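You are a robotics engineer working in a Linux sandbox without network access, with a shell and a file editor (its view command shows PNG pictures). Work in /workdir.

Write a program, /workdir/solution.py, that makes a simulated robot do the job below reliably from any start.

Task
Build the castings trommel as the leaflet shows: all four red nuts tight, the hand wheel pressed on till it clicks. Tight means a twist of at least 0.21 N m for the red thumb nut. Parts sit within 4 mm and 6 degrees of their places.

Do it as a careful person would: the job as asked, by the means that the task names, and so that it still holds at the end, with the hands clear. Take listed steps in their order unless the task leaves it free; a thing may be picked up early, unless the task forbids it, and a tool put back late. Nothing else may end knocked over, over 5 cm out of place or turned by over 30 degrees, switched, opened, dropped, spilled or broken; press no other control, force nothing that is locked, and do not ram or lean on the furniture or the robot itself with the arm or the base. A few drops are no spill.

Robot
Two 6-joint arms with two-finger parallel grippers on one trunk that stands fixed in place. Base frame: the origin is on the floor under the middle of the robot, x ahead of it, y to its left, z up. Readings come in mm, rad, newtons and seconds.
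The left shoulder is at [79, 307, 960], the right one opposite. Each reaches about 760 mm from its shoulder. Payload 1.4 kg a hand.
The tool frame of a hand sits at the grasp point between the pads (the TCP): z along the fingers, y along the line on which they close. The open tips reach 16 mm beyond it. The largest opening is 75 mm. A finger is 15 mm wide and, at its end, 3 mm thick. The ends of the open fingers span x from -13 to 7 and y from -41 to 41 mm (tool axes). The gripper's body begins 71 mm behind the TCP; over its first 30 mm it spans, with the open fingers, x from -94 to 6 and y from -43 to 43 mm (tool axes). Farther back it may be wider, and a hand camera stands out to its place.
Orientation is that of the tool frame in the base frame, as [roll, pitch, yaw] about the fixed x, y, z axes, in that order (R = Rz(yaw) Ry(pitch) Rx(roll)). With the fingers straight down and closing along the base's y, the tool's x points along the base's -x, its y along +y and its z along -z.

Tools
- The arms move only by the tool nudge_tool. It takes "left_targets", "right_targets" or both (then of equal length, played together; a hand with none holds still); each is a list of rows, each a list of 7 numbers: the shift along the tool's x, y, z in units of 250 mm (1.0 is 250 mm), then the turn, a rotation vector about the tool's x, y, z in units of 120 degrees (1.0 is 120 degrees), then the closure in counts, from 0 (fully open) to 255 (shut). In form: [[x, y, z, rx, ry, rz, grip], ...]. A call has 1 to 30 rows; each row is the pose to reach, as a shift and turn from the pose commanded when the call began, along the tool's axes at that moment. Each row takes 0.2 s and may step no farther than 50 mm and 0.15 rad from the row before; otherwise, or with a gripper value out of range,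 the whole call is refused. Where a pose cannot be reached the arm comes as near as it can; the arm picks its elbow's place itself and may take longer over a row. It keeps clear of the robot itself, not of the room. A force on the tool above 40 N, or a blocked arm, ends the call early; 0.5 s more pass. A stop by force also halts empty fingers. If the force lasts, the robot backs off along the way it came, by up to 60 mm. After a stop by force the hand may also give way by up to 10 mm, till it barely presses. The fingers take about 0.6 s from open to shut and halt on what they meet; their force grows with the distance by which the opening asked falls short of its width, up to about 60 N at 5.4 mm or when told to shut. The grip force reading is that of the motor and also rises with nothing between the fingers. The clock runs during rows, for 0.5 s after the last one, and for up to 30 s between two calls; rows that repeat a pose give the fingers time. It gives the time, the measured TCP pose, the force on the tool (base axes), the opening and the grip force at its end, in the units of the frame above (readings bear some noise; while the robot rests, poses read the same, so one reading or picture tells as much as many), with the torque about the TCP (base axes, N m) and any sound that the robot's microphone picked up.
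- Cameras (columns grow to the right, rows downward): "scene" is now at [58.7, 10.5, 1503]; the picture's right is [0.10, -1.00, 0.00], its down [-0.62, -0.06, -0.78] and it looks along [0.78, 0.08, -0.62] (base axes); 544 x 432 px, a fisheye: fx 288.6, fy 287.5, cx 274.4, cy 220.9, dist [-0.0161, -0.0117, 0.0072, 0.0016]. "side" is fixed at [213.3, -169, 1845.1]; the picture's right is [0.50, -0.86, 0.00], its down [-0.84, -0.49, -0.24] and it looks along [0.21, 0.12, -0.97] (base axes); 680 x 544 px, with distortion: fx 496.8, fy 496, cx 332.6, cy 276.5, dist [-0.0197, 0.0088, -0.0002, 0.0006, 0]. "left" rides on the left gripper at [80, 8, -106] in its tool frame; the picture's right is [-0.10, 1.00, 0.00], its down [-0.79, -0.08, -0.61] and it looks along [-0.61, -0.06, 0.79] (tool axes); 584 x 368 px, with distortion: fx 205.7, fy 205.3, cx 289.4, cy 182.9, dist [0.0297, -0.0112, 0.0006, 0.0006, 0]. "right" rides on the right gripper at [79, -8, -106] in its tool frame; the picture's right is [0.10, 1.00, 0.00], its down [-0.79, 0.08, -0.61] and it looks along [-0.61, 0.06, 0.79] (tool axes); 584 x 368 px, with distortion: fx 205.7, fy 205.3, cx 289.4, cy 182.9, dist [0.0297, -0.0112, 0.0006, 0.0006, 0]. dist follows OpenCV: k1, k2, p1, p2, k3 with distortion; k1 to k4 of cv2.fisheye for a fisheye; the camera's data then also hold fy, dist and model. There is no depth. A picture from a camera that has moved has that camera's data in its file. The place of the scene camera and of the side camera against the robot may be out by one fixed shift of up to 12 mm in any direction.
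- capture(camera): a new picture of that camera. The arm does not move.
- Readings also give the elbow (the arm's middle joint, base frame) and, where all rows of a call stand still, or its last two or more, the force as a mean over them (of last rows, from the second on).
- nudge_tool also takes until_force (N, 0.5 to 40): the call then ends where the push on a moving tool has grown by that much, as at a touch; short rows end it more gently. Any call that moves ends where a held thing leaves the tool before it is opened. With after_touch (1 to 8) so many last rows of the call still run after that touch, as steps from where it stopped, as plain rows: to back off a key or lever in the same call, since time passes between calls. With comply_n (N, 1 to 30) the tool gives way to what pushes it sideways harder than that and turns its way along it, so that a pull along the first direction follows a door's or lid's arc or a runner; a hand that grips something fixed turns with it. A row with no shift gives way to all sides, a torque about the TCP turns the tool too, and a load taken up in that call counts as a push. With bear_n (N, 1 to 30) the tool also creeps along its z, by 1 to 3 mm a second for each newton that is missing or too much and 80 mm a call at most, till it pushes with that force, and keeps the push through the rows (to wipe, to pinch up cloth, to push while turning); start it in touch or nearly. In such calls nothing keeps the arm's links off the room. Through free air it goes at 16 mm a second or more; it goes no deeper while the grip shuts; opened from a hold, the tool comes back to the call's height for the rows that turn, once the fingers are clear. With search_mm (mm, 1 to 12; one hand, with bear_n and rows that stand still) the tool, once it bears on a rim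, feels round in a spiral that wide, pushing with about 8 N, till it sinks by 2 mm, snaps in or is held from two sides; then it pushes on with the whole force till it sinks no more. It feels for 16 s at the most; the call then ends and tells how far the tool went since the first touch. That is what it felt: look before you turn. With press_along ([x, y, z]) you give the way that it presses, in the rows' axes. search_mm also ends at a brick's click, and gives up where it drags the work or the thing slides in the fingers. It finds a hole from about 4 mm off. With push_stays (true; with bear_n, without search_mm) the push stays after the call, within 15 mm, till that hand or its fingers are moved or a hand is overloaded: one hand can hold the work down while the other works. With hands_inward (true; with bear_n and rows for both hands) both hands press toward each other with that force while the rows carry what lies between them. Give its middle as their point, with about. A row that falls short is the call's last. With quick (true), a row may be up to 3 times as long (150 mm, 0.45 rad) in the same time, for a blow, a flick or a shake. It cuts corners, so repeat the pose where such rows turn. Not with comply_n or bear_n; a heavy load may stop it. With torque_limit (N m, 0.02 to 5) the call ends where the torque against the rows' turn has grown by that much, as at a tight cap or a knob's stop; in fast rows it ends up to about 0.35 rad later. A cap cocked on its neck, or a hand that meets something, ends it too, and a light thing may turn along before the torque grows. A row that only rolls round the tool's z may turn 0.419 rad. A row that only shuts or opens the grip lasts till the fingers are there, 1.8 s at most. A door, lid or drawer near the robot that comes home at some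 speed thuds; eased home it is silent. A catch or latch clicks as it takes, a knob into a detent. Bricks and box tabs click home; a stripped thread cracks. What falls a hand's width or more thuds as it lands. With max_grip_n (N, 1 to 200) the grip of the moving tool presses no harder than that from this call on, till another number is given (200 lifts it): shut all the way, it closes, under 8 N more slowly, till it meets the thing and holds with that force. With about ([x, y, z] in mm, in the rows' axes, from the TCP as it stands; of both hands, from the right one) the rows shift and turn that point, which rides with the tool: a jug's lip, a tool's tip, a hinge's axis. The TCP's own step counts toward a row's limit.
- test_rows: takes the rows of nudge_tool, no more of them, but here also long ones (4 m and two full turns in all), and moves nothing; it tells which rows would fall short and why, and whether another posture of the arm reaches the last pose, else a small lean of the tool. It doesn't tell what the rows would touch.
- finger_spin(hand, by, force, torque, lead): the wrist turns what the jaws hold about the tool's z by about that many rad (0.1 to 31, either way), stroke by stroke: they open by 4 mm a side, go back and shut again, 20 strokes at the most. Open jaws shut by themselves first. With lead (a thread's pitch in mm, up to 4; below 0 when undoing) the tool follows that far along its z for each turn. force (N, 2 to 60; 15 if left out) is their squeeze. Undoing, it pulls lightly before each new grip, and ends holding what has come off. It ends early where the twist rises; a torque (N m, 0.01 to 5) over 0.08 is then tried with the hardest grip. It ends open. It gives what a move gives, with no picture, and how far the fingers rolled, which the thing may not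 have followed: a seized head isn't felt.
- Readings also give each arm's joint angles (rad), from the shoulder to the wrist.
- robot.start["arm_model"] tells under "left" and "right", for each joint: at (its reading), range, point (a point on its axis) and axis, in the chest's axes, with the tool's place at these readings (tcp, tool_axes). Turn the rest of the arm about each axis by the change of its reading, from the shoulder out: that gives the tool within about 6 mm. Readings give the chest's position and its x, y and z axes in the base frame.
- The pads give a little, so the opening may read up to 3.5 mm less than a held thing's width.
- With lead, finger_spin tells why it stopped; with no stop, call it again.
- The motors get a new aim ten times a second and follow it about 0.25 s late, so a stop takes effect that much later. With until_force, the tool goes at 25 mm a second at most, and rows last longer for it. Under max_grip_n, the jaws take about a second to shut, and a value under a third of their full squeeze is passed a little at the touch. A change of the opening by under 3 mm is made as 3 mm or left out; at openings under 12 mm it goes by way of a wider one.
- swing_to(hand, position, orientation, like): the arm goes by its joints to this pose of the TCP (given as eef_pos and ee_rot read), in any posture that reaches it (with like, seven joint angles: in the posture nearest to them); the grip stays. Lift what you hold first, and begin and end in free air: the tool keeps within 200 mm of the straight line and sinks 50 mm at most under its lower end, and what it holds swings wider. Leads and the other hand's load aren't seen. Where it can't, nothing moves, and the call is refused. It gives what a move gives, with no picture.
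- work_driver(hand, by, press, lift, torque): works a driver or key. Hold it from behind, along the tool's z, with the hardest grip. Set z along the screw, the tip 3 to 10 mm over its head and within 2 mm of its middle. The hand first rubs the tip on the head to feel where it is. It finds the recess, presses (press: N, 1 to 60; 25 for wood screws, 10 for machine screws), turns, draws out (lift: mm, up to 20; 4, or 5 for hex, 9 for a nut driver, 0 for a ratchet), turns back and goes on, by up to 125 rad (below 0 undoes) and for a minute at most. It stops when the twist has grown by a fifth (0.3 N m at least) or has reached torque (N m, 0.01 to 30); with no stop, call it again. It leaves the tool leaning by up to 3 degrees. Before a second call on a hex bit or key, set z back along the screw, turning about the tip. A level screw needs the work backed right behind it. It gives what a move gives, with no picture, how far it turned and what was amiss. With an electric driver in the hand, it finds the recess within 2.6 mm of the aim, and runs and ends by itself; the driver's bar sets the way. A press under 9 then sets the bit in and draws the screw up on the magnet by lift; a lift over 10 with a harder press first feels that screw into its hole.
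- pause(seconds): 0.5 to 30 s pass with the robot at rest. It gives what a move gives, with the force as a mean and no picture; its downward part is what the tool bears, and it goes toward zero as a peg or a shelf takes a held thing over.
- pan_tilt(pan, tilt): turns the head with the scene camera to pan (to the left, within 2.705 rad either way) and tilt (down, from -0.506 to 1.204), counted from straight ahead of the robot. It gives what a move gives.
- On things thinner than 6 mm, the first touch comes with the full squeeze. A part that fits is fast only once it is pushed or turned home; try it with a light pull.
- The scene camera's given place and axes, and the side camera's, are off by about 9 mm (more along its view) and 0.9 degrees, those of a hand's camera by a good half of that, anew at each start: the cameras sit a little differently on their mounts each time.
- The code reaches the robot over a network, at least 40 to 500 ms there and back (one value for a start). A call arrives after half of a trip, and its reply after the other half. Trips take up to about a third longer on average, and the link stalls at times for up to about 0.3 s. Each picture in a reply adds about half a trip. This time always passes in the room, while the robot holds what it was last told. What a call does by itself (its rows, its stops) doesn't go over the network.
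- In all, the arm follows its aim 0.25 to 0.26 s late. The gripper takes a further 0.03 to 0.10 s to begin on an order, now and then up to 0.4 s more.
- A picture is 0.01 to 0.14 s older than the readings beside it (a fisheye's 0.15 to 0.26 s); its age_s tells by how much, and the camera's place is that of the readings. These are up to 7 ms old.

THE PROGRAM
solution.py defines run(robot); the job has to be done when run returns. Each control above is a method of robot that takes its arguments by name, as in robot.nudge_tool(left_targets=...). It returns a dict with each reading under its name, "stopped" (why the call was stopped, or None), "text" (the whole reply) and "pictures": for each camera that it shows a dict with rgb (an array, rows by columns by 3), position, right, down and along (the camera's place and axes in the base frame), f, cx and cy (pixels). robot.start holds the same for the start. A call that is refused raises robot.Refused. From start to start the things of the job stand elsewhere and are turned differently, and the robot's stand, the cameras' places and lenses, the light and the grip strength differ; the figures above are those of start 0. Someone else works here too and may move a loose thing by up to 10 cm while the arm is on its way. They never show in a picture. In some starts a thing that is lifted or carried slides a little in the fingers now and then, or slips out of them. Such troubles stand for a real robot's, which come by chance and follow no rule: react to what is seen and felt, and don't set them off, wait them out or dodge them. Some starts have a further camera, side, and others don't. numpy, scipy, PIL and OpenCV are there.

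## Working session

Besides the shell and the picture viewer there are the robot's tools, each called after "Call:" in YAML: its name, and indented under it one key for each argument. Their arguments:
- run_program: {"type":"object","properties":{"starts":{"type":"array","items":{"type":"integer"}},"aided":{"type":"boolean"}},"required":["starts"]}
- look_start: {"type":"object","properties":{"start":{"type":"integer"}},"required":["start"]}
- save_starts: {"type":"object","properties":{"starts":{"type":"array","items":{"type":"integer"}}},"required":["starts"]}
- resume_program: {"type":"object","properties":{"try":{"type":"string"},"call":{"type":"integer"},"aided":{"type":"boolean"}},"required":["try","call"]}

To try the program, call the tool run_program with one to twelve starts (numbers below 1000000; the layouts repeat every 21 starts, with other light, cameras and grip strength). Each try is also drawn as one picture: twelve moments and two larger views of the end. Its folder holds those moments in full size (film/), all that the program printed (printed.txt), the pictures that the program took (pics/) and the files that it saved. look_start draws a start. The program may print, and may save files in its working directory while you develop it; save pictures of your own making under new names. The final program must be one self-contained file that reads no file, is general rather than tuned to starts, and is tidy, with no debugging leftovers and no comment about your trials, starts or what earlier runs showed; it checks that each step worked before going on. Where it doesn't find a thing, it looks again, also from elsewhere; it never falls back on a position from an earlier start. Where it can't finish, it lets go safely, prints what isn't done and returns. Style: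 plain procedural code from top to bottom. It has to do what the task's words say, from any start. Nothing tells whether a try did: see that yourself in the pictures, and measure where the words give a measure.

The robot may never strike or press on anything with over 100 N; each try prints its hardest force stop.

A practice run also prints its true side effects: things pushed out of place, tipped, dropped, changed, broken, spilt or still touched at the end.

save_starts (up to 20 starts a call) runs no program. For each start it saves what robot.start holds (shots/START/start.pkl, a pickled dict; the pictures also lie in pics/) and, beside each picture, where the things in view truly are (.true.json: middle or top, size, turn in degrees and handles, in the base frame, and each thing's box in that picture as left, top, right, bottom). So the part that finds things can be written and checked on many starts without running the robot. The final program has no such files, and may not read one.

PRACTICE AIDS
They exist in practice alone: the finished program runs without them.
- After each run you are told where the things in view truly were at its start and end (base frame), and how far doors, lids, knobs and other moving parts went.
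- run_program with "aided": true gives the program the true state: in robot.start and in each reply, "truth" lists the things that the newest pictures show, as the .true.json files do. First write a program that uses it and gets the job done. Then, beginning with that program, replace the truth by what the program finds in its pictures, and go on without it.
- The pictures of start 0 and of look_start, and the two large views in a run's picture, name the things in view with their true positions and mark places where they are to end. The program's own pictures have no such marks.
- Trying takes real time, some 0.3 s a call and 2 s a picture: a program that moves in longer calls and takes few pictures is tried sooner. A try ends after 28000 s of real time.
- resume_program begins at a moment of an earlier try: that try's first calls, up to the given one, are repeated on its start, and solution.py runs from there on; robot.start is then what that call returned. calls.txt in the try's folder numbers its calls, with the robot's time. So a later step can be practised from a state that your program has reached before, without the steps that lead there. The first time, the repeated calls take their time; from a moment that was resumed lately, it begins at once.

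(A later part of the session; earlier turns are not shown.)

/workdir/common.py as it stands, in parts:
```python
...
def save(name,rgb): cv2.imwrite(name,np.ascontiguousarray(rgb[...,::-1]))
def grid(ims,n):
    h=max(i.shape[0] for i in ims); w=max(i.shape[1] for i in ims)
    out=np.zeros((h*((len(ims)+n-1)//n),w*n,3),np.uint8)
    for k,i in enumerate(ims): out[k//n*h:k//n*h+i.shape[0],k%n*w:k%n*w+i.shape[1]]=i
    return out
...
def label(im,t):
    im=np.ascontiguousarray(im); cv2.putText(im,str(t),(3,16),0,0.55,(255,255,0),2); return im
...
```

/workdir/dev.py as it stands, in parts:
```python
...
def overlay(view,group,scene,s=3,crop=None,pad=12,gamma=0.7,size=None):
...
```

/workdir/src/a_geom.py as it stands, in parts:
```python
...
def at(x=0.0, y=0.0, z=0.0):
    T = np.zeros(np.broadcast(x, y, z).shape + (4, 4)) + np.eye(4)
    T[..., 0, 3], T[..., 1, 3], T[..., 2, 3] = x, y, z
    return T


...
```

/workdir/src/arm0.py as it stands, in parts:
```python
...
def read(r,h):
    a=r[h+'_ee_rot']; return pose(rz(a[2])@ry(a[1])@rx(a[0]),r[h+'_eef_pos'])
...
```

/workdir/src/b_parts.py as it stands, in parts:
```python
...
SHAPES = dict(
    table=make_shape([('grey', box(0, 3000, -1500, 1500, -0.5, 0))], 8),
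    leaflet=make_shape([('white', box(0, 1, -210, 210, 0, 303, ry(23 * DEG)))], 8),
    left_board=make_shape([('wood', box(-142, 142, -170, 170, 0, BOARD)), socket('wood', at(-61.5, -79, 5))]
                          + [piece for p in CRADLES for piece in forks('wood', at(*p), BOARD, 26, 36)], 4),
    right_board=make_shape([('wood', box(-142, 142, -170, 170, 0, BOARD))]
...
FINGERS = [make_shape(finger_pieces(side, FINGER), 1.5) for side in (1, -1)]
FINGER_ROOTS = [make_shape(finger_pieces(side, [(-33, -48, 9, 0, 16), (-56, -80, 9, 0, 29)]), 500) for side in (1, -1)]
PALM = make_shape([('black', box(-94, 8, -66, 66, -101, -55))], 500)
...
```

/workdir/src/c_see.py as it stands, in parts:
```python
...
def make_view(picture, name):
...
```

```bash
cd /workdir && cat dev/harness.py dev/x1.py build.sh load.py; cat dev.py; cat common.py
```

```text
# ======== dev harness
import pickle, os, time, sys, traceback, glob
DEV = dict(n=0, f=open('log.txt', 'w', buffering=1), snaps=open('snaps.pkl', 'wb'), t=0, t0=time.time(), pending=None, truth=[], fits=[])
np.set_printoptions(precision=1, suppress=True, linewidth=200)
cv2.setNumThreads(1)
START = int(os.getcwd().split('start')[-1].split('_')[0])
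def note(tag, **k):
    DEV['f'].write('%4d %5.0f %s %s\n' % (DEV['n'], DEV['t'], tag, ' '.join('%s=%s' % (a, '%.2f' % b if isinstance(b, float) else b) for a, b in k.items())))
def _flush():
    p = DEV['pending']
    if p:
        p.update(cam=p['cam']['T'], things=[(t['kind'], t['T'], bool(t['hand'])) for t in known()], hands=[(h['T'], h['width'], h['q'], h['errors']) for h in WORLD['hands']], fits=DEV['fits'])
        pickle.dump(p, DEV['snaps']); DEV['snaps'].flush()
        note('  .pic', c=p['name'], f=' '.join('%s:%.2f(%.1f)' % f for f in DEV['fits']))
    DEV.update(pending=None, fits=[])
_call = call
def call(name, **k):
    _flush()
    r = _call(name, **k); DEV['n'] += 1; DEV['t'] = r.get('t', DEV['t'])
    if r.get('stopped') or 'out of reach' in r['text'] or any(w in r['text'] for w in ('sound', 'click', 'thud', 'crack')) or name == 'finger_spin' or 'search_mm' in k:
        note('!! ' + name, stopped=r.get('stopped'), text=' | '.join(l for l in r['text'].split('\n') if not any(l.startswith(a) for a in ('left_', 'right_', 'chest', 't:', 'head'))))
    if name == 'capture':
        pic = r['pictures'][k['camera']]
        cam = WORLD.get('head', dict(T=None)) if k['camera'] == 'scene' else WORLD['hands'][k['camera'] == 'right']['camera']
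        DEV['pending'] = dict(n=DEV['n'], name=k['camera'], cam=cam, truth=r.get('truth'), pic={a: b for a, b in pic.items() if a != 'rgb'}, png=cv2.imencode('.png', pic['rgb'], [16, 1])[1])
    else:
        pickle.dump(dict(n=DEV['n'], call=name, k=k, r={a: b for a, b in r.items() if a not in ('pictures', 'truth')}, q=[h['q'] for h in WORLD['hands']], aim=[h.get('aim') for h in WORLD['hands']]), DEV['snaps'])
    return r
_measure = measure
def measure(view, group, *a, **k):
    f = _measure(view, group, *a, **k)
    DEV['fits'].append((group[0].get('kind', 'fing')[:5] + '+' * (len(group) > 1), f['score'], norm(f['d'][:3])))
    return f
def checkpoint(tag):
    _flush(); keep = {k: v for k, v in WORLD.items() if k not in ('robot', 'views')}
    pickle.dump(keep, open('cp_%d.pkl' % DEV['n'], 'wb')); note('== ' + tag, real='%.0f' % (time.time() - DEV['t0']), cpu='%.0f' % time.process_time())
def begin(robot, resume=None):
    WORLD['robot'] = robot
    if robot.start.get('t', 1) > 0:
        WORLD.update(pickle.load(open(resume, 'rb'))); DEV['n'] = int(resume.split('cp_')[-1][:-4])
        for t in WORLD['things']: t['shape'] = SHAPES[t['kind']]
        return True
    add_hands(robot.start)
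    for kind in ['table', 'leaflet', *LANDMARKS] + KIT: add_thing(kind)
    take_stock()
    note('found', r=' '.join('%s%s' % (t['kind'][:3], '%.0f' % (100 * max(r[0] for r in t['results'])) if t.get('results') else '') + '?' * (not t['found']) for t in WORLD['things']))
    checkpoint('stock')
def tried(f, *a, times=2):
    for _ in range(times):
        try:
            r = f(*a); checkpoint('done'); return r
        except RuntimeError as e:
            note('ERROR', e=e); checkpoint('error')
            if any(h['holds'] for h in WORLD['hands']): raise
def do(i):
    kind, place, entry = STEPS[i]; t = [t for t in things_of(kind) if t['place'] is None][0]
    tried(mount, t, the('bed'), place, Z, entry); return t
def run(robot):
    try: experiment(robot)
    except Exception: note('CRASH', e=traceback.format_exc())
    _flush(); DEV['snaps'].close()
def nut_test(i, vertical):
    kind, place, entry = STEPS[i]; bed = the('bed')
    if vertical: GRASPS['nut'] = GRASPS['nut'][3:4]
    t = min(things_of('nut'), key=lambda t: norm(t['T'][:2, 3] - (380, -250)))
    places, G = fetch(t, bed, place, Z, entry); hand = t['hand']
    costs = place_costs(hand, t, bed['T'] @ places, Z * 40, [dict(G=G, width=hand['width'])]); note('costs', c=costs[:, 0])
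    ok = np.isfinite(costs[:, 0]) * 1.0; place = places[(ok + np.roll(ok, 1) + np.roll(ok, -1) + .5 * np.roll(ok, 2) + .5 * np.roll(ok, -2) - np.minimum(costs[:, 0], 9) * .1).argmax()]
    tool_at = lambda h, a=0: bed['T'] @ shifted(place, Z * h) @ rz(a) @ inv(t['local'])
    off = lambda: (inv(bed['T']) @ t['T'] - place)[:3, 3]
    travel(hand, joints_for(hand, tool_at(entry + 22))); watch(t, [bed], 1.5, 4)
    approach(hand, tool_at(entry + 7), Z * 14); watch(t, [bed]); note('hover', off=off()); checkpoint('hover')
    approach(hand, tool_at(entry + 4), Z * 12); note('hover', off=off())
    approach(hand, tool_at(entry - 6), Z * 16, 5, free=False); note('peck', off=off()); watch(t, [bed]); note('seen', off=off())
    wiggle(hand, tool_at(entry - 6), tool_at(entry - 9), (0.5, 3), 18); note('wig', off=off()); watch(t, [bed]); note('seen', off=off()); checkpoint('on')
    for a in range(3):
        follow(hand, joints_for(hand, np.array([tool_at(entry - 9, -b) for b in np.linspace(0, .6, 6)]))); note('turned', off=off(), tq=hand['torque'] * 100, w=hand['width'])
        watch(t, [bed]); note('seen', off=off())
        follow(hand, joints_for(hand, np.array([tool_at(off()[2], -.6)] * 2)))
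        if vertical: break
        h = off()[2]; set_fingers(hand, 38); look(hand['camera']); follow(hand, joints_for(hand, np.array([tool_at(h, b) for b in np.linspace(-.6, .45, 9)]))); set_fingers(hand, SHUT); note('regrip', off=off(), w=hand['width'])
    if vertical:
        for by in (6.28, 6.28, 12, 25, 31):
            r = call('finger_spin', hand=hand['name'], by=by, lead=1.5, torque=0.3); hand['aim'] = plain_pose(hand, hand['q']); hand['opening'] = hand['width']
            note('spun', off=off(), w=hand['width']); watch(t, [bed], 2, 10); note('seen', off=off())
def experiment(robot):
    begin(robot)
    if START == 12:
        for i in (0, 1, 4, 5): do(i)
    if START == 33:
        for i in (8, 9, 11, 12, 13): do(i)
    if START == 54: do(1); nut_test(3, True)
    if START == 75: do(1); nut_test(3, False)
    if START == 96: do(18); do(10); nut_test(15, False)
#!/bin/bash
cd /workdir; cat src/[a-k]_*.py dev/harness.py "$@" > solution.py; python3 -m py_compile solution.py && wc -l solution.py
import sys,os,glob; sys.path.insert(0,'/workdir')
from common import *
for _f in sorted(glob.glob('/workdir/src/[a-z]_*.py')): exec(compile(open(_f).read(),_f,'exec'))
exec(open('/workdir/dev.py').read())
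cv2.setNumThreads(1)
NAMES={'trommel bed plate':'bed','roller stand':'stand','white brush post':'post','yellow roller':'roller','black catch pan':'black_pan','orange catch pan':'orange_pan','white catch pan':'white_pan','mesh brush':'brush','mesh drum':'drum','feed hopper':'hopper','red thumb nut':'nut'}
def reset():
    WORLD.clear(); WORLD.update(P=np.zeros((0,0)),blocks=[],things=[],hands=[],views=[])
def true_T(t):
    k=NAMES[t['name']]; return at(*t['centre'])@rz(t['yaw']*DEG)@(ry(PI/2) if k=='roller' else np.eye(4))@at(*-SHAPES[k]['centre'][:2],-(70 if k=='bed' else SHAPES[k]['centre'][2]))
# offline helpers that need the solution's vision code; exec after the sources
import time
def overlay(view,group,scene,s=3,crop=None,pad=12,gamma=0.7,size=None):
    E=[outline(view,t,scene,3000) for t in group]; uv=np.concatenate([e['uv'] for e in E])
    H,W=view['rgb'].shape[:2]
    if crop is None: crop=(0,0,W,H) if not len(uv) else (max(0,int(uv[:,0].min())-pad),max(0,int(uv[:,1].min())-pad),min(W,int(uv[:,0].max())+pad),min(H,int(uv[:,1].max())+pad))
    x0,y0,x1,y1=crop
    if size: s=min(size[0]/(x1-x0),size[1]/(y1-y0))
    im=cv2.resize(view['rgb'][y0:y1,x0:x1],None,fx=s,fy=s,interpolation=cv2.INTER_CUBIC).clip(0,255); im=(255*(im/255)**gamma).astype(np.uint8)
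    for e in E:
        for p,st in zip(e['uv'],e['step']):
            c=((p-[x0,y0]+0.5)*s-0.5)*16; cv2.circle(im,(int(c[0]),int(c[1])),12 if s>1.6 else 4,(0,255,255) if st.any() else (255,0,255),-1,cv2.LINE_AA,4)
    return np.ascontiguousarray(im[::-1,::-1] if view['name'] in('left','right') else im)
import numpy as np, cv2, json, pickle, glob
def camR(c): return np.array([c['right'],c['down'],c['along']],float)
def project(c,P):
    P=np.asarray(P,float).reshape(-1,3)
    q=(P-np.asarray(c['position']))@camR(c).T
    d=np.asarray(c['dist'],float)
    if c['model']=='fisheye':
        r=np.hypot(q[:,0],q[:,1]); th=np.arctan2(r,q[:,2])
        td=th*(1+d[0]*th**2+d[1]*th**4+d[2]*th**6+d[3]*th**8)
        s=td/np.maximum(r,1e-9); x=q[:,0]*s; y=q[:,1]*s
    else:
        z=np.maximum(q[:,2],1e-3)
        a=q[:,0]/z; b=q[:,1]/z; r2=np.minimum(a*a+b*b,4.0)
        k=1+d[0]*r2+d[1]*r2**2+d[4]*r2**3
        x=a*k+2*d[2]*a*b+d[3]*(r2+2*a*a); y=b*k+d[2]*(r2+2*b*b)+2*d[3]*a*b
    return np.stack([c['f']*x+c['cx'],c['fy']*y+c['cy']],1)
def topview(c,z=749,x0=800,x1=150,y0=750,y1=-650,s=0.5):
    xs=np.arange(x0,x1,-1/s); ys=np.arange(y0,y1,-1/s)
    X,Y=np.meshgrid(xs,ys,indexing='ij')
    uv=project(c,np.stack([X,Y,0*X+z],-1)).reshape(X.shape+(2,)).astype(np.float32)
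    return cv2.remap(c['rgb'],uv[...,0],uv[...,1],cv2.INTER_CUBIC)
def start(s): return pickle.load(open(f'/workdir/shots/{s}/start.pkl','rb'))
def truth(s):
    th={}
    for f in glob.glob(f'/workdir/shots/{s}/pics/*.true.json'):
        for t in json.load(open(f))['things']:
            th[(t['name'],tuple(t['centre']))]=t
    return [th[k] for k in sorted(th)]
def save(name,rgb): cv2.imwrite(name,np.ascontiguousarray(rgb[...,::-1]))
def grid(ims,n):
    h=max(i.shape[0] for i in ims); w=max(i.shape[1] for i in ims)
    out=np.zeros((h*((len(ims)+n-1)//n),w*n,3),np.uint8)
    for k,i in enumerate(ims): out[k//n*h:k//n*h+i.shape[0],k%n*w:k%n*w+i.shape[1]]=i
    return out
def rays(c,uv):
    uv=np.asarray(uv,float).reshape(-1,1,2); K=np.array([[c['f'],0,c['cx']],[0,c['fy'],c['cy']],[0,0,1.]]); d=np.asarray(c['dist'],float)
    n=(cv2.fisheye.undistortPoints(uv,K,d) if c['model']=='fisheye' else cv2.undistortPoints(uv,K,d)).reshape(-1,2)
    v=np.c_[n,np.ones(len(n))]@camR(c); return v/np.linalg.norm(v,axis=1)[:,None]
def onplane(c,uv,z):
    v=rays(c,uv); p=np.asarray(c['position']); return p+v*((z-p[2])/v[:,2])[:,None]
def tri(cs,uvs):
    A=np.zeros((3,3));b=np.zeros(3)
    for c,uv in zip(cs,uvs):
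        v=rays(c,uv)[0]; M=np.eye(3)-np.outer(v,v); A+=M; b+=M@np.asarray(c['position'])
    return np.linalg.solve(A,b)
np.set_printoptions(precision=2,suppress=True,linewidth=170)
def pics(run):
    L=pickle.load(open(glob.glob(f'/workdir/runs/{run}_*')[0]+'/log.pkl','rb')); out=[]; last=None
    for e in L:
        n,k,r=e[:3]
        if 't' in r: last=r
        if n=='capture':
            c=dict(r['pictures'][k['camera']]); c.update(name=k['camera'],tag=e[4] if len(e)>4 else None,r=last,truth=r.get('truth'),cmd=e[3] if len(e)>3 else None); out.append(c)
    return out
def label(im,t):
    im=np.ascontiguousarray(im); cv2.putText(im,str(t),(3,16),0,0.55,(255,255,0),2); return im
def plot(series,w=600,h=300,title='',line=True):
    im=np.full((h,w,3),255,np.uint8); cols=[(220,0,0),(0,0,220),(0,150,0),(200,120,0),(150,0,150),(0,150,150)]
    X=np.concatenate([np.asarray(s[0],float) for s in series]);Y=np.concatenate([np.asarray(s[1],float) for s in series])
    f=lambda x,y:(int(20+(x-X.min())/(np.ptp(X)+1e-9)*(w-30)),int(h-15-(y-Y.min())/(np.ptp(Y)+1e-9)*(h-35)))
    cv2.line(im,f(X.min(),0),f(X.max(),0),(180,180,180))
    for k,(x,y) in enumerate(series):
        p=[f(a,b) for a,b in zip(x,y)]
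        for a in p: cv2.circle(im,a,2,cols[k%6],-1)
        if line:
            for a,b in zip(p,p[1:]): cv2.line(im,a,b,cols[k%6],1,cv2.LINE_AA)
    cv2.putText(im,'%s y %.4g..%.4g x %.4g..%.4g'%(title,Y.min(),Y.max(),X.min(),X.max()),(5,14),0,0.45,(0,0,0),1,cv2.LINE_AA); return im
def survey_log(s):
    L=pickle.load(open(glob.glob(f'/workdir/runs/00[78]_start{s}')[0]+'/log.pkl','rb')); out=[]; last=None; tr={}
    for e in L:
        n,k,r=e[:3]
        if 't' in r: last=r
        if n=='capture':
            out.append((k['camera'],r['pictures'][k['camera']],last))
            for t in r['truth']: tr[(t['name'],tuple(t['centre']))]=t
    return out,list(tr.values())
```

```bash
cd /workdir && cut -c1-260 runs/009_start12/log.txt; echo; cut -c1-260 runs/009_start54/log.txt; ls runs/009_start12
```

```text
   5    10   .pic c=scene f=table:0.43(30.2) bed:0.50(8.9) left_:0.52(7.2) right:0.52(3.8)
   7    16   .pic c=right f=fing+:0.72(6.5) bed+:0.45(31.0) bed:0.51(6.6) right:0.51(4.4)
   9    20   .pic c=right f=fing+:0.85(0.5) bed+:0.43(14.0) bed:0.53(5.6) right:0.58(3.2)
  11    25   .pic c=right f=fing+:0.92(0.3)
  13    28   .pic c=right f=fing+:0.92(0.4) bed+:0.48(6.7) bed:0.54(6.2) right:0.49(1.3)
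  16    35   .pic c=left f=fing+:0.92(5.5) bed+:0.47(17.4) bed:0.55(6.2) left_:0.53(5.4)
  18    38   .pic c=left f=fing+:0.91(1.4) bed+:0.42(12.1) bed:0.57(6.1) left_:0.55(2.5)
  20    43   .pic c=left f=fing+:0.71(1.1) left_:0.53(4.8) left_:0.53(2.7)
  22    47 found r=tab lea26 bed22 lef19 rig18 dru30 ora34 bla43 whe40 bru32 rol rol rol rol nut44 nut43 nut42 nut37 pos pos whi23 hop27 sta23 sta21
  22    47   .pic c=left f=fing+:0.92(0.6) bed:0.53(4.0) left_:0.56(2.4)
  22    47 == stock real=100 cpu=18
  22    47 plan stand hand=left cost=0.58 k=13 spot=False
  24    62   .pic c=left f=fing+:0.90(1.9) bed:0.44(1.6) left_:0.66(1.0) stand:0.47(1.1)
  26    68 at grasp miss=[-0.9  0.   0. ]
  27    69 shut width=29.20 due=30
  30    76   .pic c=left f=bed:0.50(2.1) left_:0.64(2.4) right:0.67(3.8) stand:0.60(0.9)
  32    79 hover off=[-0.4 -1.5 33.7]
  32    79   .pic c=left f=bed:0.50(1.5) left_:0.59(2.4) right:0.68(3.3) stand:0.60(0.2)
  33    82 peck off=[1.  1.2 1.5]
  34    86 wiggle off=[2.4 4.4 2.1]
  36    89 hover off=[ 0.7  0.8 32.8]
  36    89   .pic c=left f=bed:0.51(1.0) left_:0.61(2.0) right:0.66(3.0) stand:0.61(0.1)
  37    92 peck off=[-0.   1.8  1.2]
  38    96 wiggle off=[-0.2  4.3  2.3]
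  40    99 hover off=[-0.   0.2 31.6]
  40    99   .pic c=left f=bed:0.52(0.9) left_:0.59(1.6) right:0.67(5.5) stand:0.59(0.2)
  41   102 peck off=[0.2 2.2 1.5]
  42   106 wiggle off=[2.1 4.2 1.9]
  44   109 hover off=[ 0.   0.6 31.9]
  44   109   .pic c=left f=bed:0.49(0.4) left_:0.60(1.5) right:0.66(5.1) stand:0.60(0.2)
  45   112 peck off=[-0.2 -0.9 -5.7]
  46   114 down off=[-0.9 -0.8  1.5]
  47   117 seated off=[-0.9  0.8  1.7]
  48   117 seen off=[-0.6  0.7  1.8]
  48   117   .pic c=left f=bed:0.54(1.2) left_:0.61(1.3) stand:0.53(0.5)
  51   121 left good=True fit=[ 1.1  0.2  1.3 -0.1 -0.1  0. ]
  51   121   .pic c=left f=fing+:0.76(1.7) bed:0.48(1.8) left_:0.66(0.8) right:0.68(4.6) stand:0.63(2.0)
  51   121 == done real=256 cpu=23
  51   121 plan stand hand=left cost=0.00 k=14 spot=False
  53   125   .pic c=left f=fing+:0.91(0.7) bed:0.44(1.5) left_:0.55(3.1) stand:0.56(1.5)
  55   131 at grasp miss=[ 0.1  0.9 -0.2]
  56   132 shut width=29.20 due=30
  59   138   .pic c=left f=bed:0.48(1.5) left_:0.63(3.7) right:0.59(2.7) stand:0.59(0.8)
  61   140 hover off=[-0.1 -0.4 33.1]
  61   140   .pic c=left f=bed:0.45(0.6) left_:0.57(3.5) right:0.49(2.2) stand:0.59(0.2)
  62   144 peck off=[ 0.1 -1.2 -8.2]
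  63   146 down off=[ 1.1 -0.7  1. ]
  64   149 seated off=[0.4 0.8 1.2]
  65   149 seen off=[0.9 1.1 1.1]
  65   149   .pic c=left f=bed:0.49(0.6) right:0.52(1.8) stand:0.60(0.4)
  68   152 left good=True fit=[ 1.5 -1.6  0.5 -0.1 -0.4 -0.1]
  68   152   .pic c=left f=bed:0.49(1.0) left_:0.60(3.6) right:0.59(1.6) stand:0.64(1.4)
  68   152 == done real=332 cpu=25
  68   152 plan roller hand=left cost=0.56 k=4 spot=False
  70   158   .pic c=left f=bed:0.66(0.9) left_:0.63(1.5) rolle:0.51(1.3)
  72   163 at grasp miss=[ 1.   2.3 -0.2]
  73   164 shut width=34.30 due=36
  76   170   .pic c=left f=bed:0.62(0.9) right:0.62(3.9) rolle:0.57(1.6)
  78   173 hover off=[-0.7  4.2 34.8]
  78   173   .pic c=left f=bed:0.60(0.8) right:0.64(3.1) rolle:0.59(0.3)
  79   176 peck off=[-0.7 -0.4 -6.1]
  80   178 down off=[0.2 0.3 1.7]
  81   181 seated off=[-0.6  2.3  2.4]
  82   181 seen off=[-0.1  1.9  2.5]
  82   181   .pic c=left f=bed:0.56(0.7) right:0.60(3.4) rolle:0.43(0.1)
  85   184 left good=True fit=[ 2.1 -0.9  2.8 -0.1 -0.8 -0.6]
  85   184   .pic c=left f=bed:0.60(1.3) right:0.65(3.0) rolle:0.60(3.0)
  85   184 == done real=398 cpu=27
  85   184 plan roller hand=left cost=0.47 k=5 spot=False
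  88   193   .pic c=left f=left_:0.63(2.9) rolle:0.57(0.4)
  90   198 at grasp miss=[-0.5  1.1 -0.1]
  91   200 shut width=34.30 due=36
  95   210   .pic c=left f=bed:0.56(1.7) right:0.65(3.7) rolle:0.59(1.5)
  97   212 hover off=[ 0.8  0.1 33.1]
  97   212   .pic c=left f=bed:0.56(0.4) right:0.72(3.7) rolle:0.62(0.3)
  98   215 peck off=[-0.8  0.5 -6.5]
  99   218 down off=[-0.5  2.3  1.2]
 100   220 seated off=[0.4 2.3 1.8]
 101   220 seen off=[1.2 1.5 1.7]
 101   220   .pic c=left f=bed:0.56(1.5) right:0.64(3.4) rolle:0.50(0.1)
 104   224 left good=True fit=[ 1.4 -1.4  1.8  0.1 -0.5 -0.5]
 104   224   .pic c=left f=bed:0.59(1.2) right:0.69(2.7) rolle:0.63(2.3)
 104   224 == done real=480 cpu=29

   5    11   .pic c=scene f=table:0.47(31.6) bed:0.48(1.4) left_:0.41(2.3) right:0.37(4.7)
   7    17   .pic c=right f=fing+:0.93(13.8) bed+:0.45(29.1) bed:0.64(2.3) right:0.49(6.6)
   9    21   .pic c=right f=fing+:0.90(2.5) bed+:0.40(10.5) bed:0.59(4.9) right:0.50(3.2)
  11    26   .pic c=right f=fing+:0.93(1.7) right:0.40(1.0) right:0.40(1.3)
  13    29   .pic c=right f=fing+:0.93(0.8) bed:0.58(7.2) right:0.42(2.4)
  16    36   .pic c=left f=fing+:0.89(6.0) bed+:0.45(12.9) bed:0.61(3.5) left_:0.52(3.2) right:0.44(2.8)
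  18    40   .pic c=left f=fing+:0.90(0.4) bed+:0.40(13.5) bed:0.60(7.3) left_:0.59(6.9)
  20    45   .pic c=left f=fing+:0.60(0.2) left_:0.56(3.7) left_:0.57(2.0)
  22    49 found r=tab lea26 bed22 lef14 rig11 dru29 ora27 bla41 whe41 bru28 rol rol rol rol nut43 nut44 nut44 nut43 pos pos whi28 hop30 sta26 sta23
  22    49   .pic c=left f=fing+:0.89(0.1) bed:0.57(4.0) left_:0.59(4.3)
  22    49 == stock real=87 cpu=16
  22    49 plan stand hand=left cost=1.07 k=13 spot=False
  24    61   .pic c=left f=fing+:0.80(0.8) bed:0.57(1.7) left_:0.55(2.4) stand:0.41(2.4)
  26    67 at grasp miss=[ 0.2  0.3 -0.2]
  27    68 shut width=29.40 due=30
  30    76   .pic c=left f=bed:0.57(2.7) left_:0.64(3.4) right:0.61(2.6) stand:0.68(2.2)
  32    79 hover off=[-0.8 -0.4 33.3]
  32    79   .pic c=left f=bed:0.59(0.7) right:0.55(1.6) stand:0.71(0.1)
  33    82 peck off=[-1.5  0.1 -7.5]
  34    85 down off=[0.5 1.8 5.4]
  35    87 seated off=[0.3 1.9 5.3]
  36    87 seen off=[1.2 1.3 5.4]
  36    87   .pic c=left f=bed:0.55(1.6) right:0.55(3.0) stand:0.65(0.1)
  39    92 left good=True fit=[ 0.8 -1.1  4.6 -7.   0.7  2.7]
  39    92   .pic c=left f=fing+:0.78(2.6) bed:0.55(2.0) left_:0.64(2.2) right:0.61(1.1) stand:0.37(4.1)
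  39    92 == done real=169 cpu=18
  39    92 CRASH e=Traceback (most recent call last):
  File "solution.py", line 1611, in run
    try: experiment(robot)
         ~~~~~~~~~~^^^^^^^
  File "solution.py", line 1644, in experiment
    if START == 54: do(1); nut_test(3, True)
                           ~~~~~~~~^^^^^^^^^
  File "solution.py", line 1618, in nut_test
    places, G = fetch(t, bed, place, Z, entry); hand = t['hand']
                ~~~~~^^^^^^^^^^^^^^^^^^^^^^^^^
  File "solution.py", line 1529, in fetch
    plan = plan_transfer(thing, base['T'] @ places, base['T'][:3, :3] @ axis * (entry + 22))
  File "solution.py", line 1300, in plan_transfer
    raise RuntimeError('no grasp takes the ' + thing['kind'] + ' to its place')
RuntimeError: no grasp takes the nut to its place

calls.txt
cp_104.pkl
cp_22.pkl
cp_51.pkl
cp_68.pkl
cp_85.pkl
film
film.png
log.txt
pics
printed.txt
snaps.pkl
solution.py
```

```bash
cd /workdir && for s in 33 75 96; do echo "#### $s"; awk 'NR>10' runs/009_start$s/log.txt | cut -c1-230 | grep -v '^  File\|^    \+[~a-z]' ; done
```

```text
#### 33
  22    46 == stock real=90 cpu=15
  22    46 plan black_pan hand=right cost=5.48 k=26 spot=False
  25    62   .pic c=right f=fing+:0.94(0.5) right:0.58(2.4) right:0.59(1.4) black:0.58(3.0)
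  26    63 !! nudge_tool stopped=None text=right hand out of reach, approached as far as the arm can: row 3 (row 3: the arm would meet the robot's body; short by 10.0 mm and 0.017 rad) | right joints allow a turn about the tool's 
  27    64 !! nudge_tool stopped=None text=right hand out of reach, approached as far as the arm can: row 1 (row 1: the arm would meet the robot's body; short by 19.0 mm and 0.017 rad) | right joints allow a turn about the tool's 
  27    64 at grasp miss=[-16.    1.  -41.8]
  28    66 shut width=0.00 due=60
  30    69 ERROR e=the fingers missed the black_pan
  30    69 == error real=119 cpu=16
  30    69 plan black_pan hand=right cost=4.81 k=25 spot=False
  32    72   .pic c=right f=fing+:0.93(0.5) right:0.62(1.3) black:0.56(1.1)
  34    76 !! nudge_tool stopped=None text=right hand out of reach, approached as far as the arm can: row 4 (row 4: the arm would meet the robot's body; short by 5.0 mm and 0.0 rad) | right joints allow a turn about the tool's z o
  34    76 at grasp miss=[ -5.4  -0.7 -14. ]
  35    78 shut width=1.90 due=60
  37    81 ERROR e=the fingers missed the black_pan
  37    81 == error real=137 cpu=16
  37    81 plan orange_pan hand=right cost=0.00 k=15 spot=False
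  37    81 ERROR e=no clear way for the right arm
  37    81 == error real=138 cpu=17
  37    81 plan orange_pan hand=right cost=0.00 k=15 spot=False
  37    81 ERROR e=no clear way for the right arm
  37    81 == error real=139 cpu=18
  37    81 plan post hand=left cost=0.27 k=7 spot=False
  40    91   .pic c=left f=fing+:0.92(2.2) right:0.57(2.4) right:0.57(1.5) post:0.69(2.5)
  42    96 at grasp miss=[-0.  -0.4 -1.1]
  43    98 shut width=16.80 due=18
  46   104   .pic c=left f=post:0.68(4.0)
  48   106 hover off=[ -1.9  -3.9 129.7]
  48   106   .pic c=left f=post:0.69(0.4)
  49   109 peck off=[-0.   4.2  3.5]
  50   113 wiggle off=[1.4 4.7 4.5]
  52   116 hover off=[ -0.3  -0.8 129.6]
  52   116   .pic c=left f=post:0.67(0.1)
  53   119 peck off=[0.3 3.2 3.2]
  54   123 wiggle off=[2.1 7.2 3.6]
  56   125 hover off=[  1.3   2.3 130.1]
  56   125   .pic c=left f=post:0.66(0.1)
  57   128 peck off=[-2.4 -1.3 -7.6]
  58   134 down off=[-0.8  3.8  3.3]
  59   136 seated off=[-1.2  4.2  3.4]
  60   136 seen off=[-0.   0.9  1.1]
  60   136   .pic c=left f=bed:0.52(2.7) post:0.74(1.9)
  63   140 left good=True fit=[ 0.8 -0.2  1.2  0.1  0.1 -0.3]
  63   140   .pic c=left f=bed:0.63(1.6) post:0.69(0.6)
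  63   140 == done real=270 cpu=20
  63   140 plan post hand=right cost=0.27 k=7 spot=False
  66   148   .pic c=right f=fing+:0.83(2.2) right:0.70(3.2) post:0.53(1.5)
  68   153 at grasp miss=[-0.5  0.5 -1. ]
  69   154 shut width=16.80 due=18
  72   160   .pic c=right f=left_:0.56(4.5) left_:0.55(3.1) post:0.63(0.5)
  74   163 hover off=[  1.   -1.5 129.7]
  74   163   .pic c=right f=bed:0.67(2.9) left_:0.55(3.7) post:0.63(0.2)
  75   166 peck off=[ 0.  -1.3 -7.6]
  76   172 down off=[0.2 0.2 2.1]
  77   174 seated off=[0.2 0.1 2.4]
  78   174 seen off=[0.4 0.2 1.9]
  78   174   .pic c=right f=bed:0.61(1.3) left_:0.68(4.9) post:0.74(0.5)
  81   178 left good=True fit=[ 1.4 -0.2  1.5 -0.5  0.4  0.7]
  81   178   .pic c=right f=bed:0.60(2.2) left_:0.60(4.3) post:0.71(1.5)
  81   178 == done real=352 cpu=22
  81   178 plan brush hand=right cost=1.82 k=18 spot=False
  83   183   .pic c=right f=bed:0.60(4.2) right:0.53(0.7) brush:0.72(1.6)
  85   188 at grasp miss=[-3.3 -2.4 -2.1]
  86   189 shut width=20.70 due=22
  89   195   .pic c=right f=bed:0.63(2.2) left_:0.68(3.5) brush:0.50(4.0)
  91   198 hover off=[ 1.8  1.4 38.4]
  91   198   .pic c=right f=bed:0.52(2.7) left_:0.62(2.3) brush:0.54(3.0)
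  92   201 peck off=[ 0.7 -0.6 -8. ]
  93   203 down off=[-0.7  0.8  1.6]
  94   206 seated off=[0.4 2.  2.3]
  95   206 seen off=[-0.3  1.2  1.7]
  95   206   .pic c=right f=bed:0.55(1.2) left_:0.66(3.2) brush:0.56(0.8)
  98   210 left good=True fit=[ 1.2 -0.4  2.2 -0.   1.6  0.1]
  98   210   .pic c=right f=bed:0.57(1.4) left_:0.60(2.4) brush:0.67(2.2)
  98   210 == done real=415 cpu=24
#### 75
  22    47 == stock real=102 cpu=19
  22    47 plan stand hand=left cost=0.64 k=13 spot=False
  24    62 ERROR e=the stand is not where it was
  24    62   .pic c=left f=fing+:0.82(0.6) bed:0.51(2.5) left_:0.66(1.4) stand:0.12(7.5)
  24    62 == error real=122 cpu=20
  26    67 plan stand hand=left cost=0.00 k=14 spot=False
  26    67   .pic c=scene f=bed:0.50(3.5) left_:0.53(3.1) right:0.58(1.3)
  28    72   .pic c=left f=fing+:0.85(0.9) bed:0.58(1.3) left_:0.63(1.3) stand:0.50(2.9)
  30    77 at grasp miss=[-0.3 -0.5  0.5]
  31    78 shut width=29.30 due=30
  34    86   .pic c=left f=bed:0.55(5.6) left_:0.63(4.4) right:0.52(4.8) stand:0.30(5.6)
  36    90 hover off=[ -0.6 -54.3  56.1]
  36    90   .pic c=left f=bed:0.55(2.7) left_:0.67(4.7) right:0.59(4.8) stand:0.26(0.4) stand:0.32(4.9)
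  37    93 peck off=[  1.8 -65.7   4.7]
  38    97 wiggle off=[  1.4 -66.8   3. ]
  40   100 hover off=[  3. -69.  33.]
  40   100   .pic c=left f=bed:0.54(4.8) left_:0.65(3.6) right:0.50(6.2) stand:0.33(1.2)
  41   103 !! nudge_tool stopped=stopped in row 11 (left hand): the force on the tool passed its limit at 40 N (the readings are from after the stop); the commanded pose is now the measured one text=left joints allow a turn about 
  41   103 peck off=[ -2.3 -78.9   5.7]
  42   108 wiggle off=[ -3.6 -61.3   1.8]
  44   110 hover off=[ -2.4 -56.6  37.1]
  44   110   .pic c=left f=bed:0.31(2.5) left_:0.61(3.3) right:0.57(2.9) stand:0.38(0.6)
  45   113 peck off=[ -4.9 -47.7  15.7]
  46   118 wiggle off=[ -5.1 -48.2  15.7]
  48   120 hover off=[ -4.7 -45.3  48.6]
  48   120   .pic c=left f=bed:0.30(1.5) left_:0.63(1.0) right:0.53(6.3) stand:0.30(0.7)
  49   123 !! nudge_tool stopped=stopped in row 10 (left hand): the arm was blocked; the commanded pose is now the measured one text=left joints allow a turn about the tool's z of: [2.793, -1.396] | stops so far: 2, the hardest at
  49   123 peck off=[ -1.2 -68.2  29.3]
  50   128 wiggle off=[ -3.2 -53.1  11.2]
  52   130 hover off=[ -3.1 -54.7  39.8]
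  52   130   .pic c=left f=bed:0.34(2.2) left_:0.60(2.5) right:0.57(3.6) stand:0.34(1.0)
  53   134 peck off=[ -5.2 -50.7  11.8]
  54   138 wiggle off=[ -4.5 -52.   10.6]
  56   140 hover off=[ -5.3 -49.5  42.5]
  56   140   .pic c=left f=bed:0.28(1.7) left_:0.62(1.0) right:0.53(5.6) stand:0.32(0.9)
  57   143 !! nudge_tool stopped=stopped in row 9 (left hand): the arm was blocked; the commanded pose is now the measured one text=left joints allow a turn about the tool's z of: [2.793, -1.396] | stops so far: 3, the hardest at 
  57   143 peck off=[ -1.3 -72.9  21.1]
  58   148 wiggle off=[ -2.  -57.5   5.9]
  59   150 ERROR e=the stand does not go in
  59   150 == error real=335 cpu=26
  59   150 CRASH e=Traceback (most recent call last):
RuntimeError: the stand does not go in

#### 96
  22    45 == stock real=97 cpu=16
  22    45 plan hopper hand=left cost=0.03 k=19 spot=False
  24    58   .pic c=left f=fing+:0.86(0.3) left_:0.62(3.0) hoppe:0.56(2.6)
  26    63 at grasp miss=[0.5 0.4 0.7]
  27    64 shut width=55.30 due=56
  30    69   .pic c=left f=bed:0.59(2.3) left_:0.76(2.3) hoppe:0.49(3.3)
  32    72 hover off=[-2.3  0.2 28.7]
  32    72   .pic c=left f=bed:0.58(1.2) left_:0.76(1.9) hoppe:0.50(0.2)
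  33    74 peck off=[1.9 2.1 0.1]
  34    79 wiggle off=[1.  5.  0.2]
  36    81 hover off=[ 1.5 -0.7 27.7]
  36    81   .pic c=left f=bed:0.59(0.7) left_:0.76(2.0) hoppe:0.49(0.1)
  37    84 peck off=[ 0.9  2.1 -0.1]
  38    88 wiggle off=[-3.2  4.9 -0. ]
  40    90 hover off=[ 1.   1.  28.7]
  40    90   .pic c=left f=bed:0.60(0.6) left_:0.75(2.0) hoppe:0.50(0.1)
  41    94 peck off=[-1.7  1.1 -0. ]
  42    98 wiggle off=[-1.1  3.2  0.2]
  44   100 hover off=[-1.9  0.8 27.8]
  44   100   .pic c=left f=bed:0.60(0.6) left_:0.76(1.9) hoppe:0.50(0.1)
  45   103 peck off=[ 0.4  1.  -0.4]
  46   107 wiggle off=[-2.1  4.4 -0.2]
  48   110 hover off=[ 0.5 -0.3 28.2]
  48   110   .pic c=left f=bed:0.60(0.4) left_:0.76(1.9) hoppe:0.50(0.1)
  49   113 peck off=[ 0.7  1.2 -0.2]
  50   117 wiggle off=[1.6 5.2 0.3]
  52   119 hover off=[ 0.3  0.4 27.8]
  52   119   .pic c=left f=bed:0.58(0.6) left_:0.76(1.8) hoppe:0.49(0.1)
  53   122 peck off=[-0.4  0.  -0. ]
  54   126 wiggle off=[-1.   4.5  0.4]
  55   128 ERROR e=the hopper does not go in
  55   128 == error real=280 cpu=19
  55   128 CRASH e=Traceback (most recent call last):
RuntimeError: the hopper does not go in
```

```bash
cd /workdir && cat > snap.py <<'EOF'
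# usage: python3 snap.py RUN n1 n2 ... [--k kind,kind] [--s scale] [--full] [--raw]
exec(open('/workdir/load.py').read())
def snaps(run):
    f=open(glob.glob('/workdir/runs/%s/snaps.pkl'%run)[0],'rb'); out=[]
    while True:
        try: out.append(pickle.load(f))
        except Exception: return out
def snap_view(p):
    pic=dict(p['pic'],rgb=cv2.imdecode(p['png'],1)); v=make_view(pic,p['name']); v['T']=p['cam'] if p['cam'] is not None else v['given']; return v
def snap_things(p):
    th=[dict(kind=k,shape=SHAPES[k],T=T,held=h) for k,T,h in p['things']]
    parts=[]
    if p['name'] in('left','right'):
        T,w=p['hands'][p['name']=='right'][:2]
        parts=[dict(kind='fing',held=False,shape=shape,T=T@at(0,side*w/2),mask=True,rim=-33) for side,shape in zip((1,-1,1,-1,0),FINGERS+FINGER_ROOTS+[PALM])]
    return th,parts
if __name__=='__main__':
    import argparse
    a=argparse.ArgumentParser(); a.add_argument('run'); a.add_argument('n',type=int,nargs='+'); a.add_argument('--k',default=''); a.add_argument('--s',type=float,default=2); a.add_argument('--crop',default='142,40,442,300'); a.add_argument('--full',action='store_true'); a.add_argument('--raw',action='store_true'); a.add_argument('--cols',type=int,default=2); a.add_argument('--o',default='tmp/v.png')
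    a=a.parse_args(); S={p['n']:p for p in snaps(a.run) if 'png' in p}; ims=[]
    for n in a.n:
        p=S[n]; v=snap_view(p); th,parts=snap_things(p)
        g=[t for t in th+parts[:2] if (t['kind'] in a.k.split(',') if a.k else t['kind'] not in('table','leaflet'))]
        crop=(0,0,*v['rgb'].shape[1::-1]) if a.full else tuple(map(int,a.crop.split(',')))
        if a.raw: g=[dict(th[0],T=at(0,0,-9000),shape=SHAPES['nut'])]
        ims.append(label(overlay(v,g,th+parts,a.s,crop),n))
    save(a.o,grid(ims,a.cols))
EOF
export OMP_NUM_THREADS=1 OPENBLAS_NUM_THREADS=1; python3 snap.py 009_start96 24 30 40 52 --s 2.2
```

```text
(no output)
```

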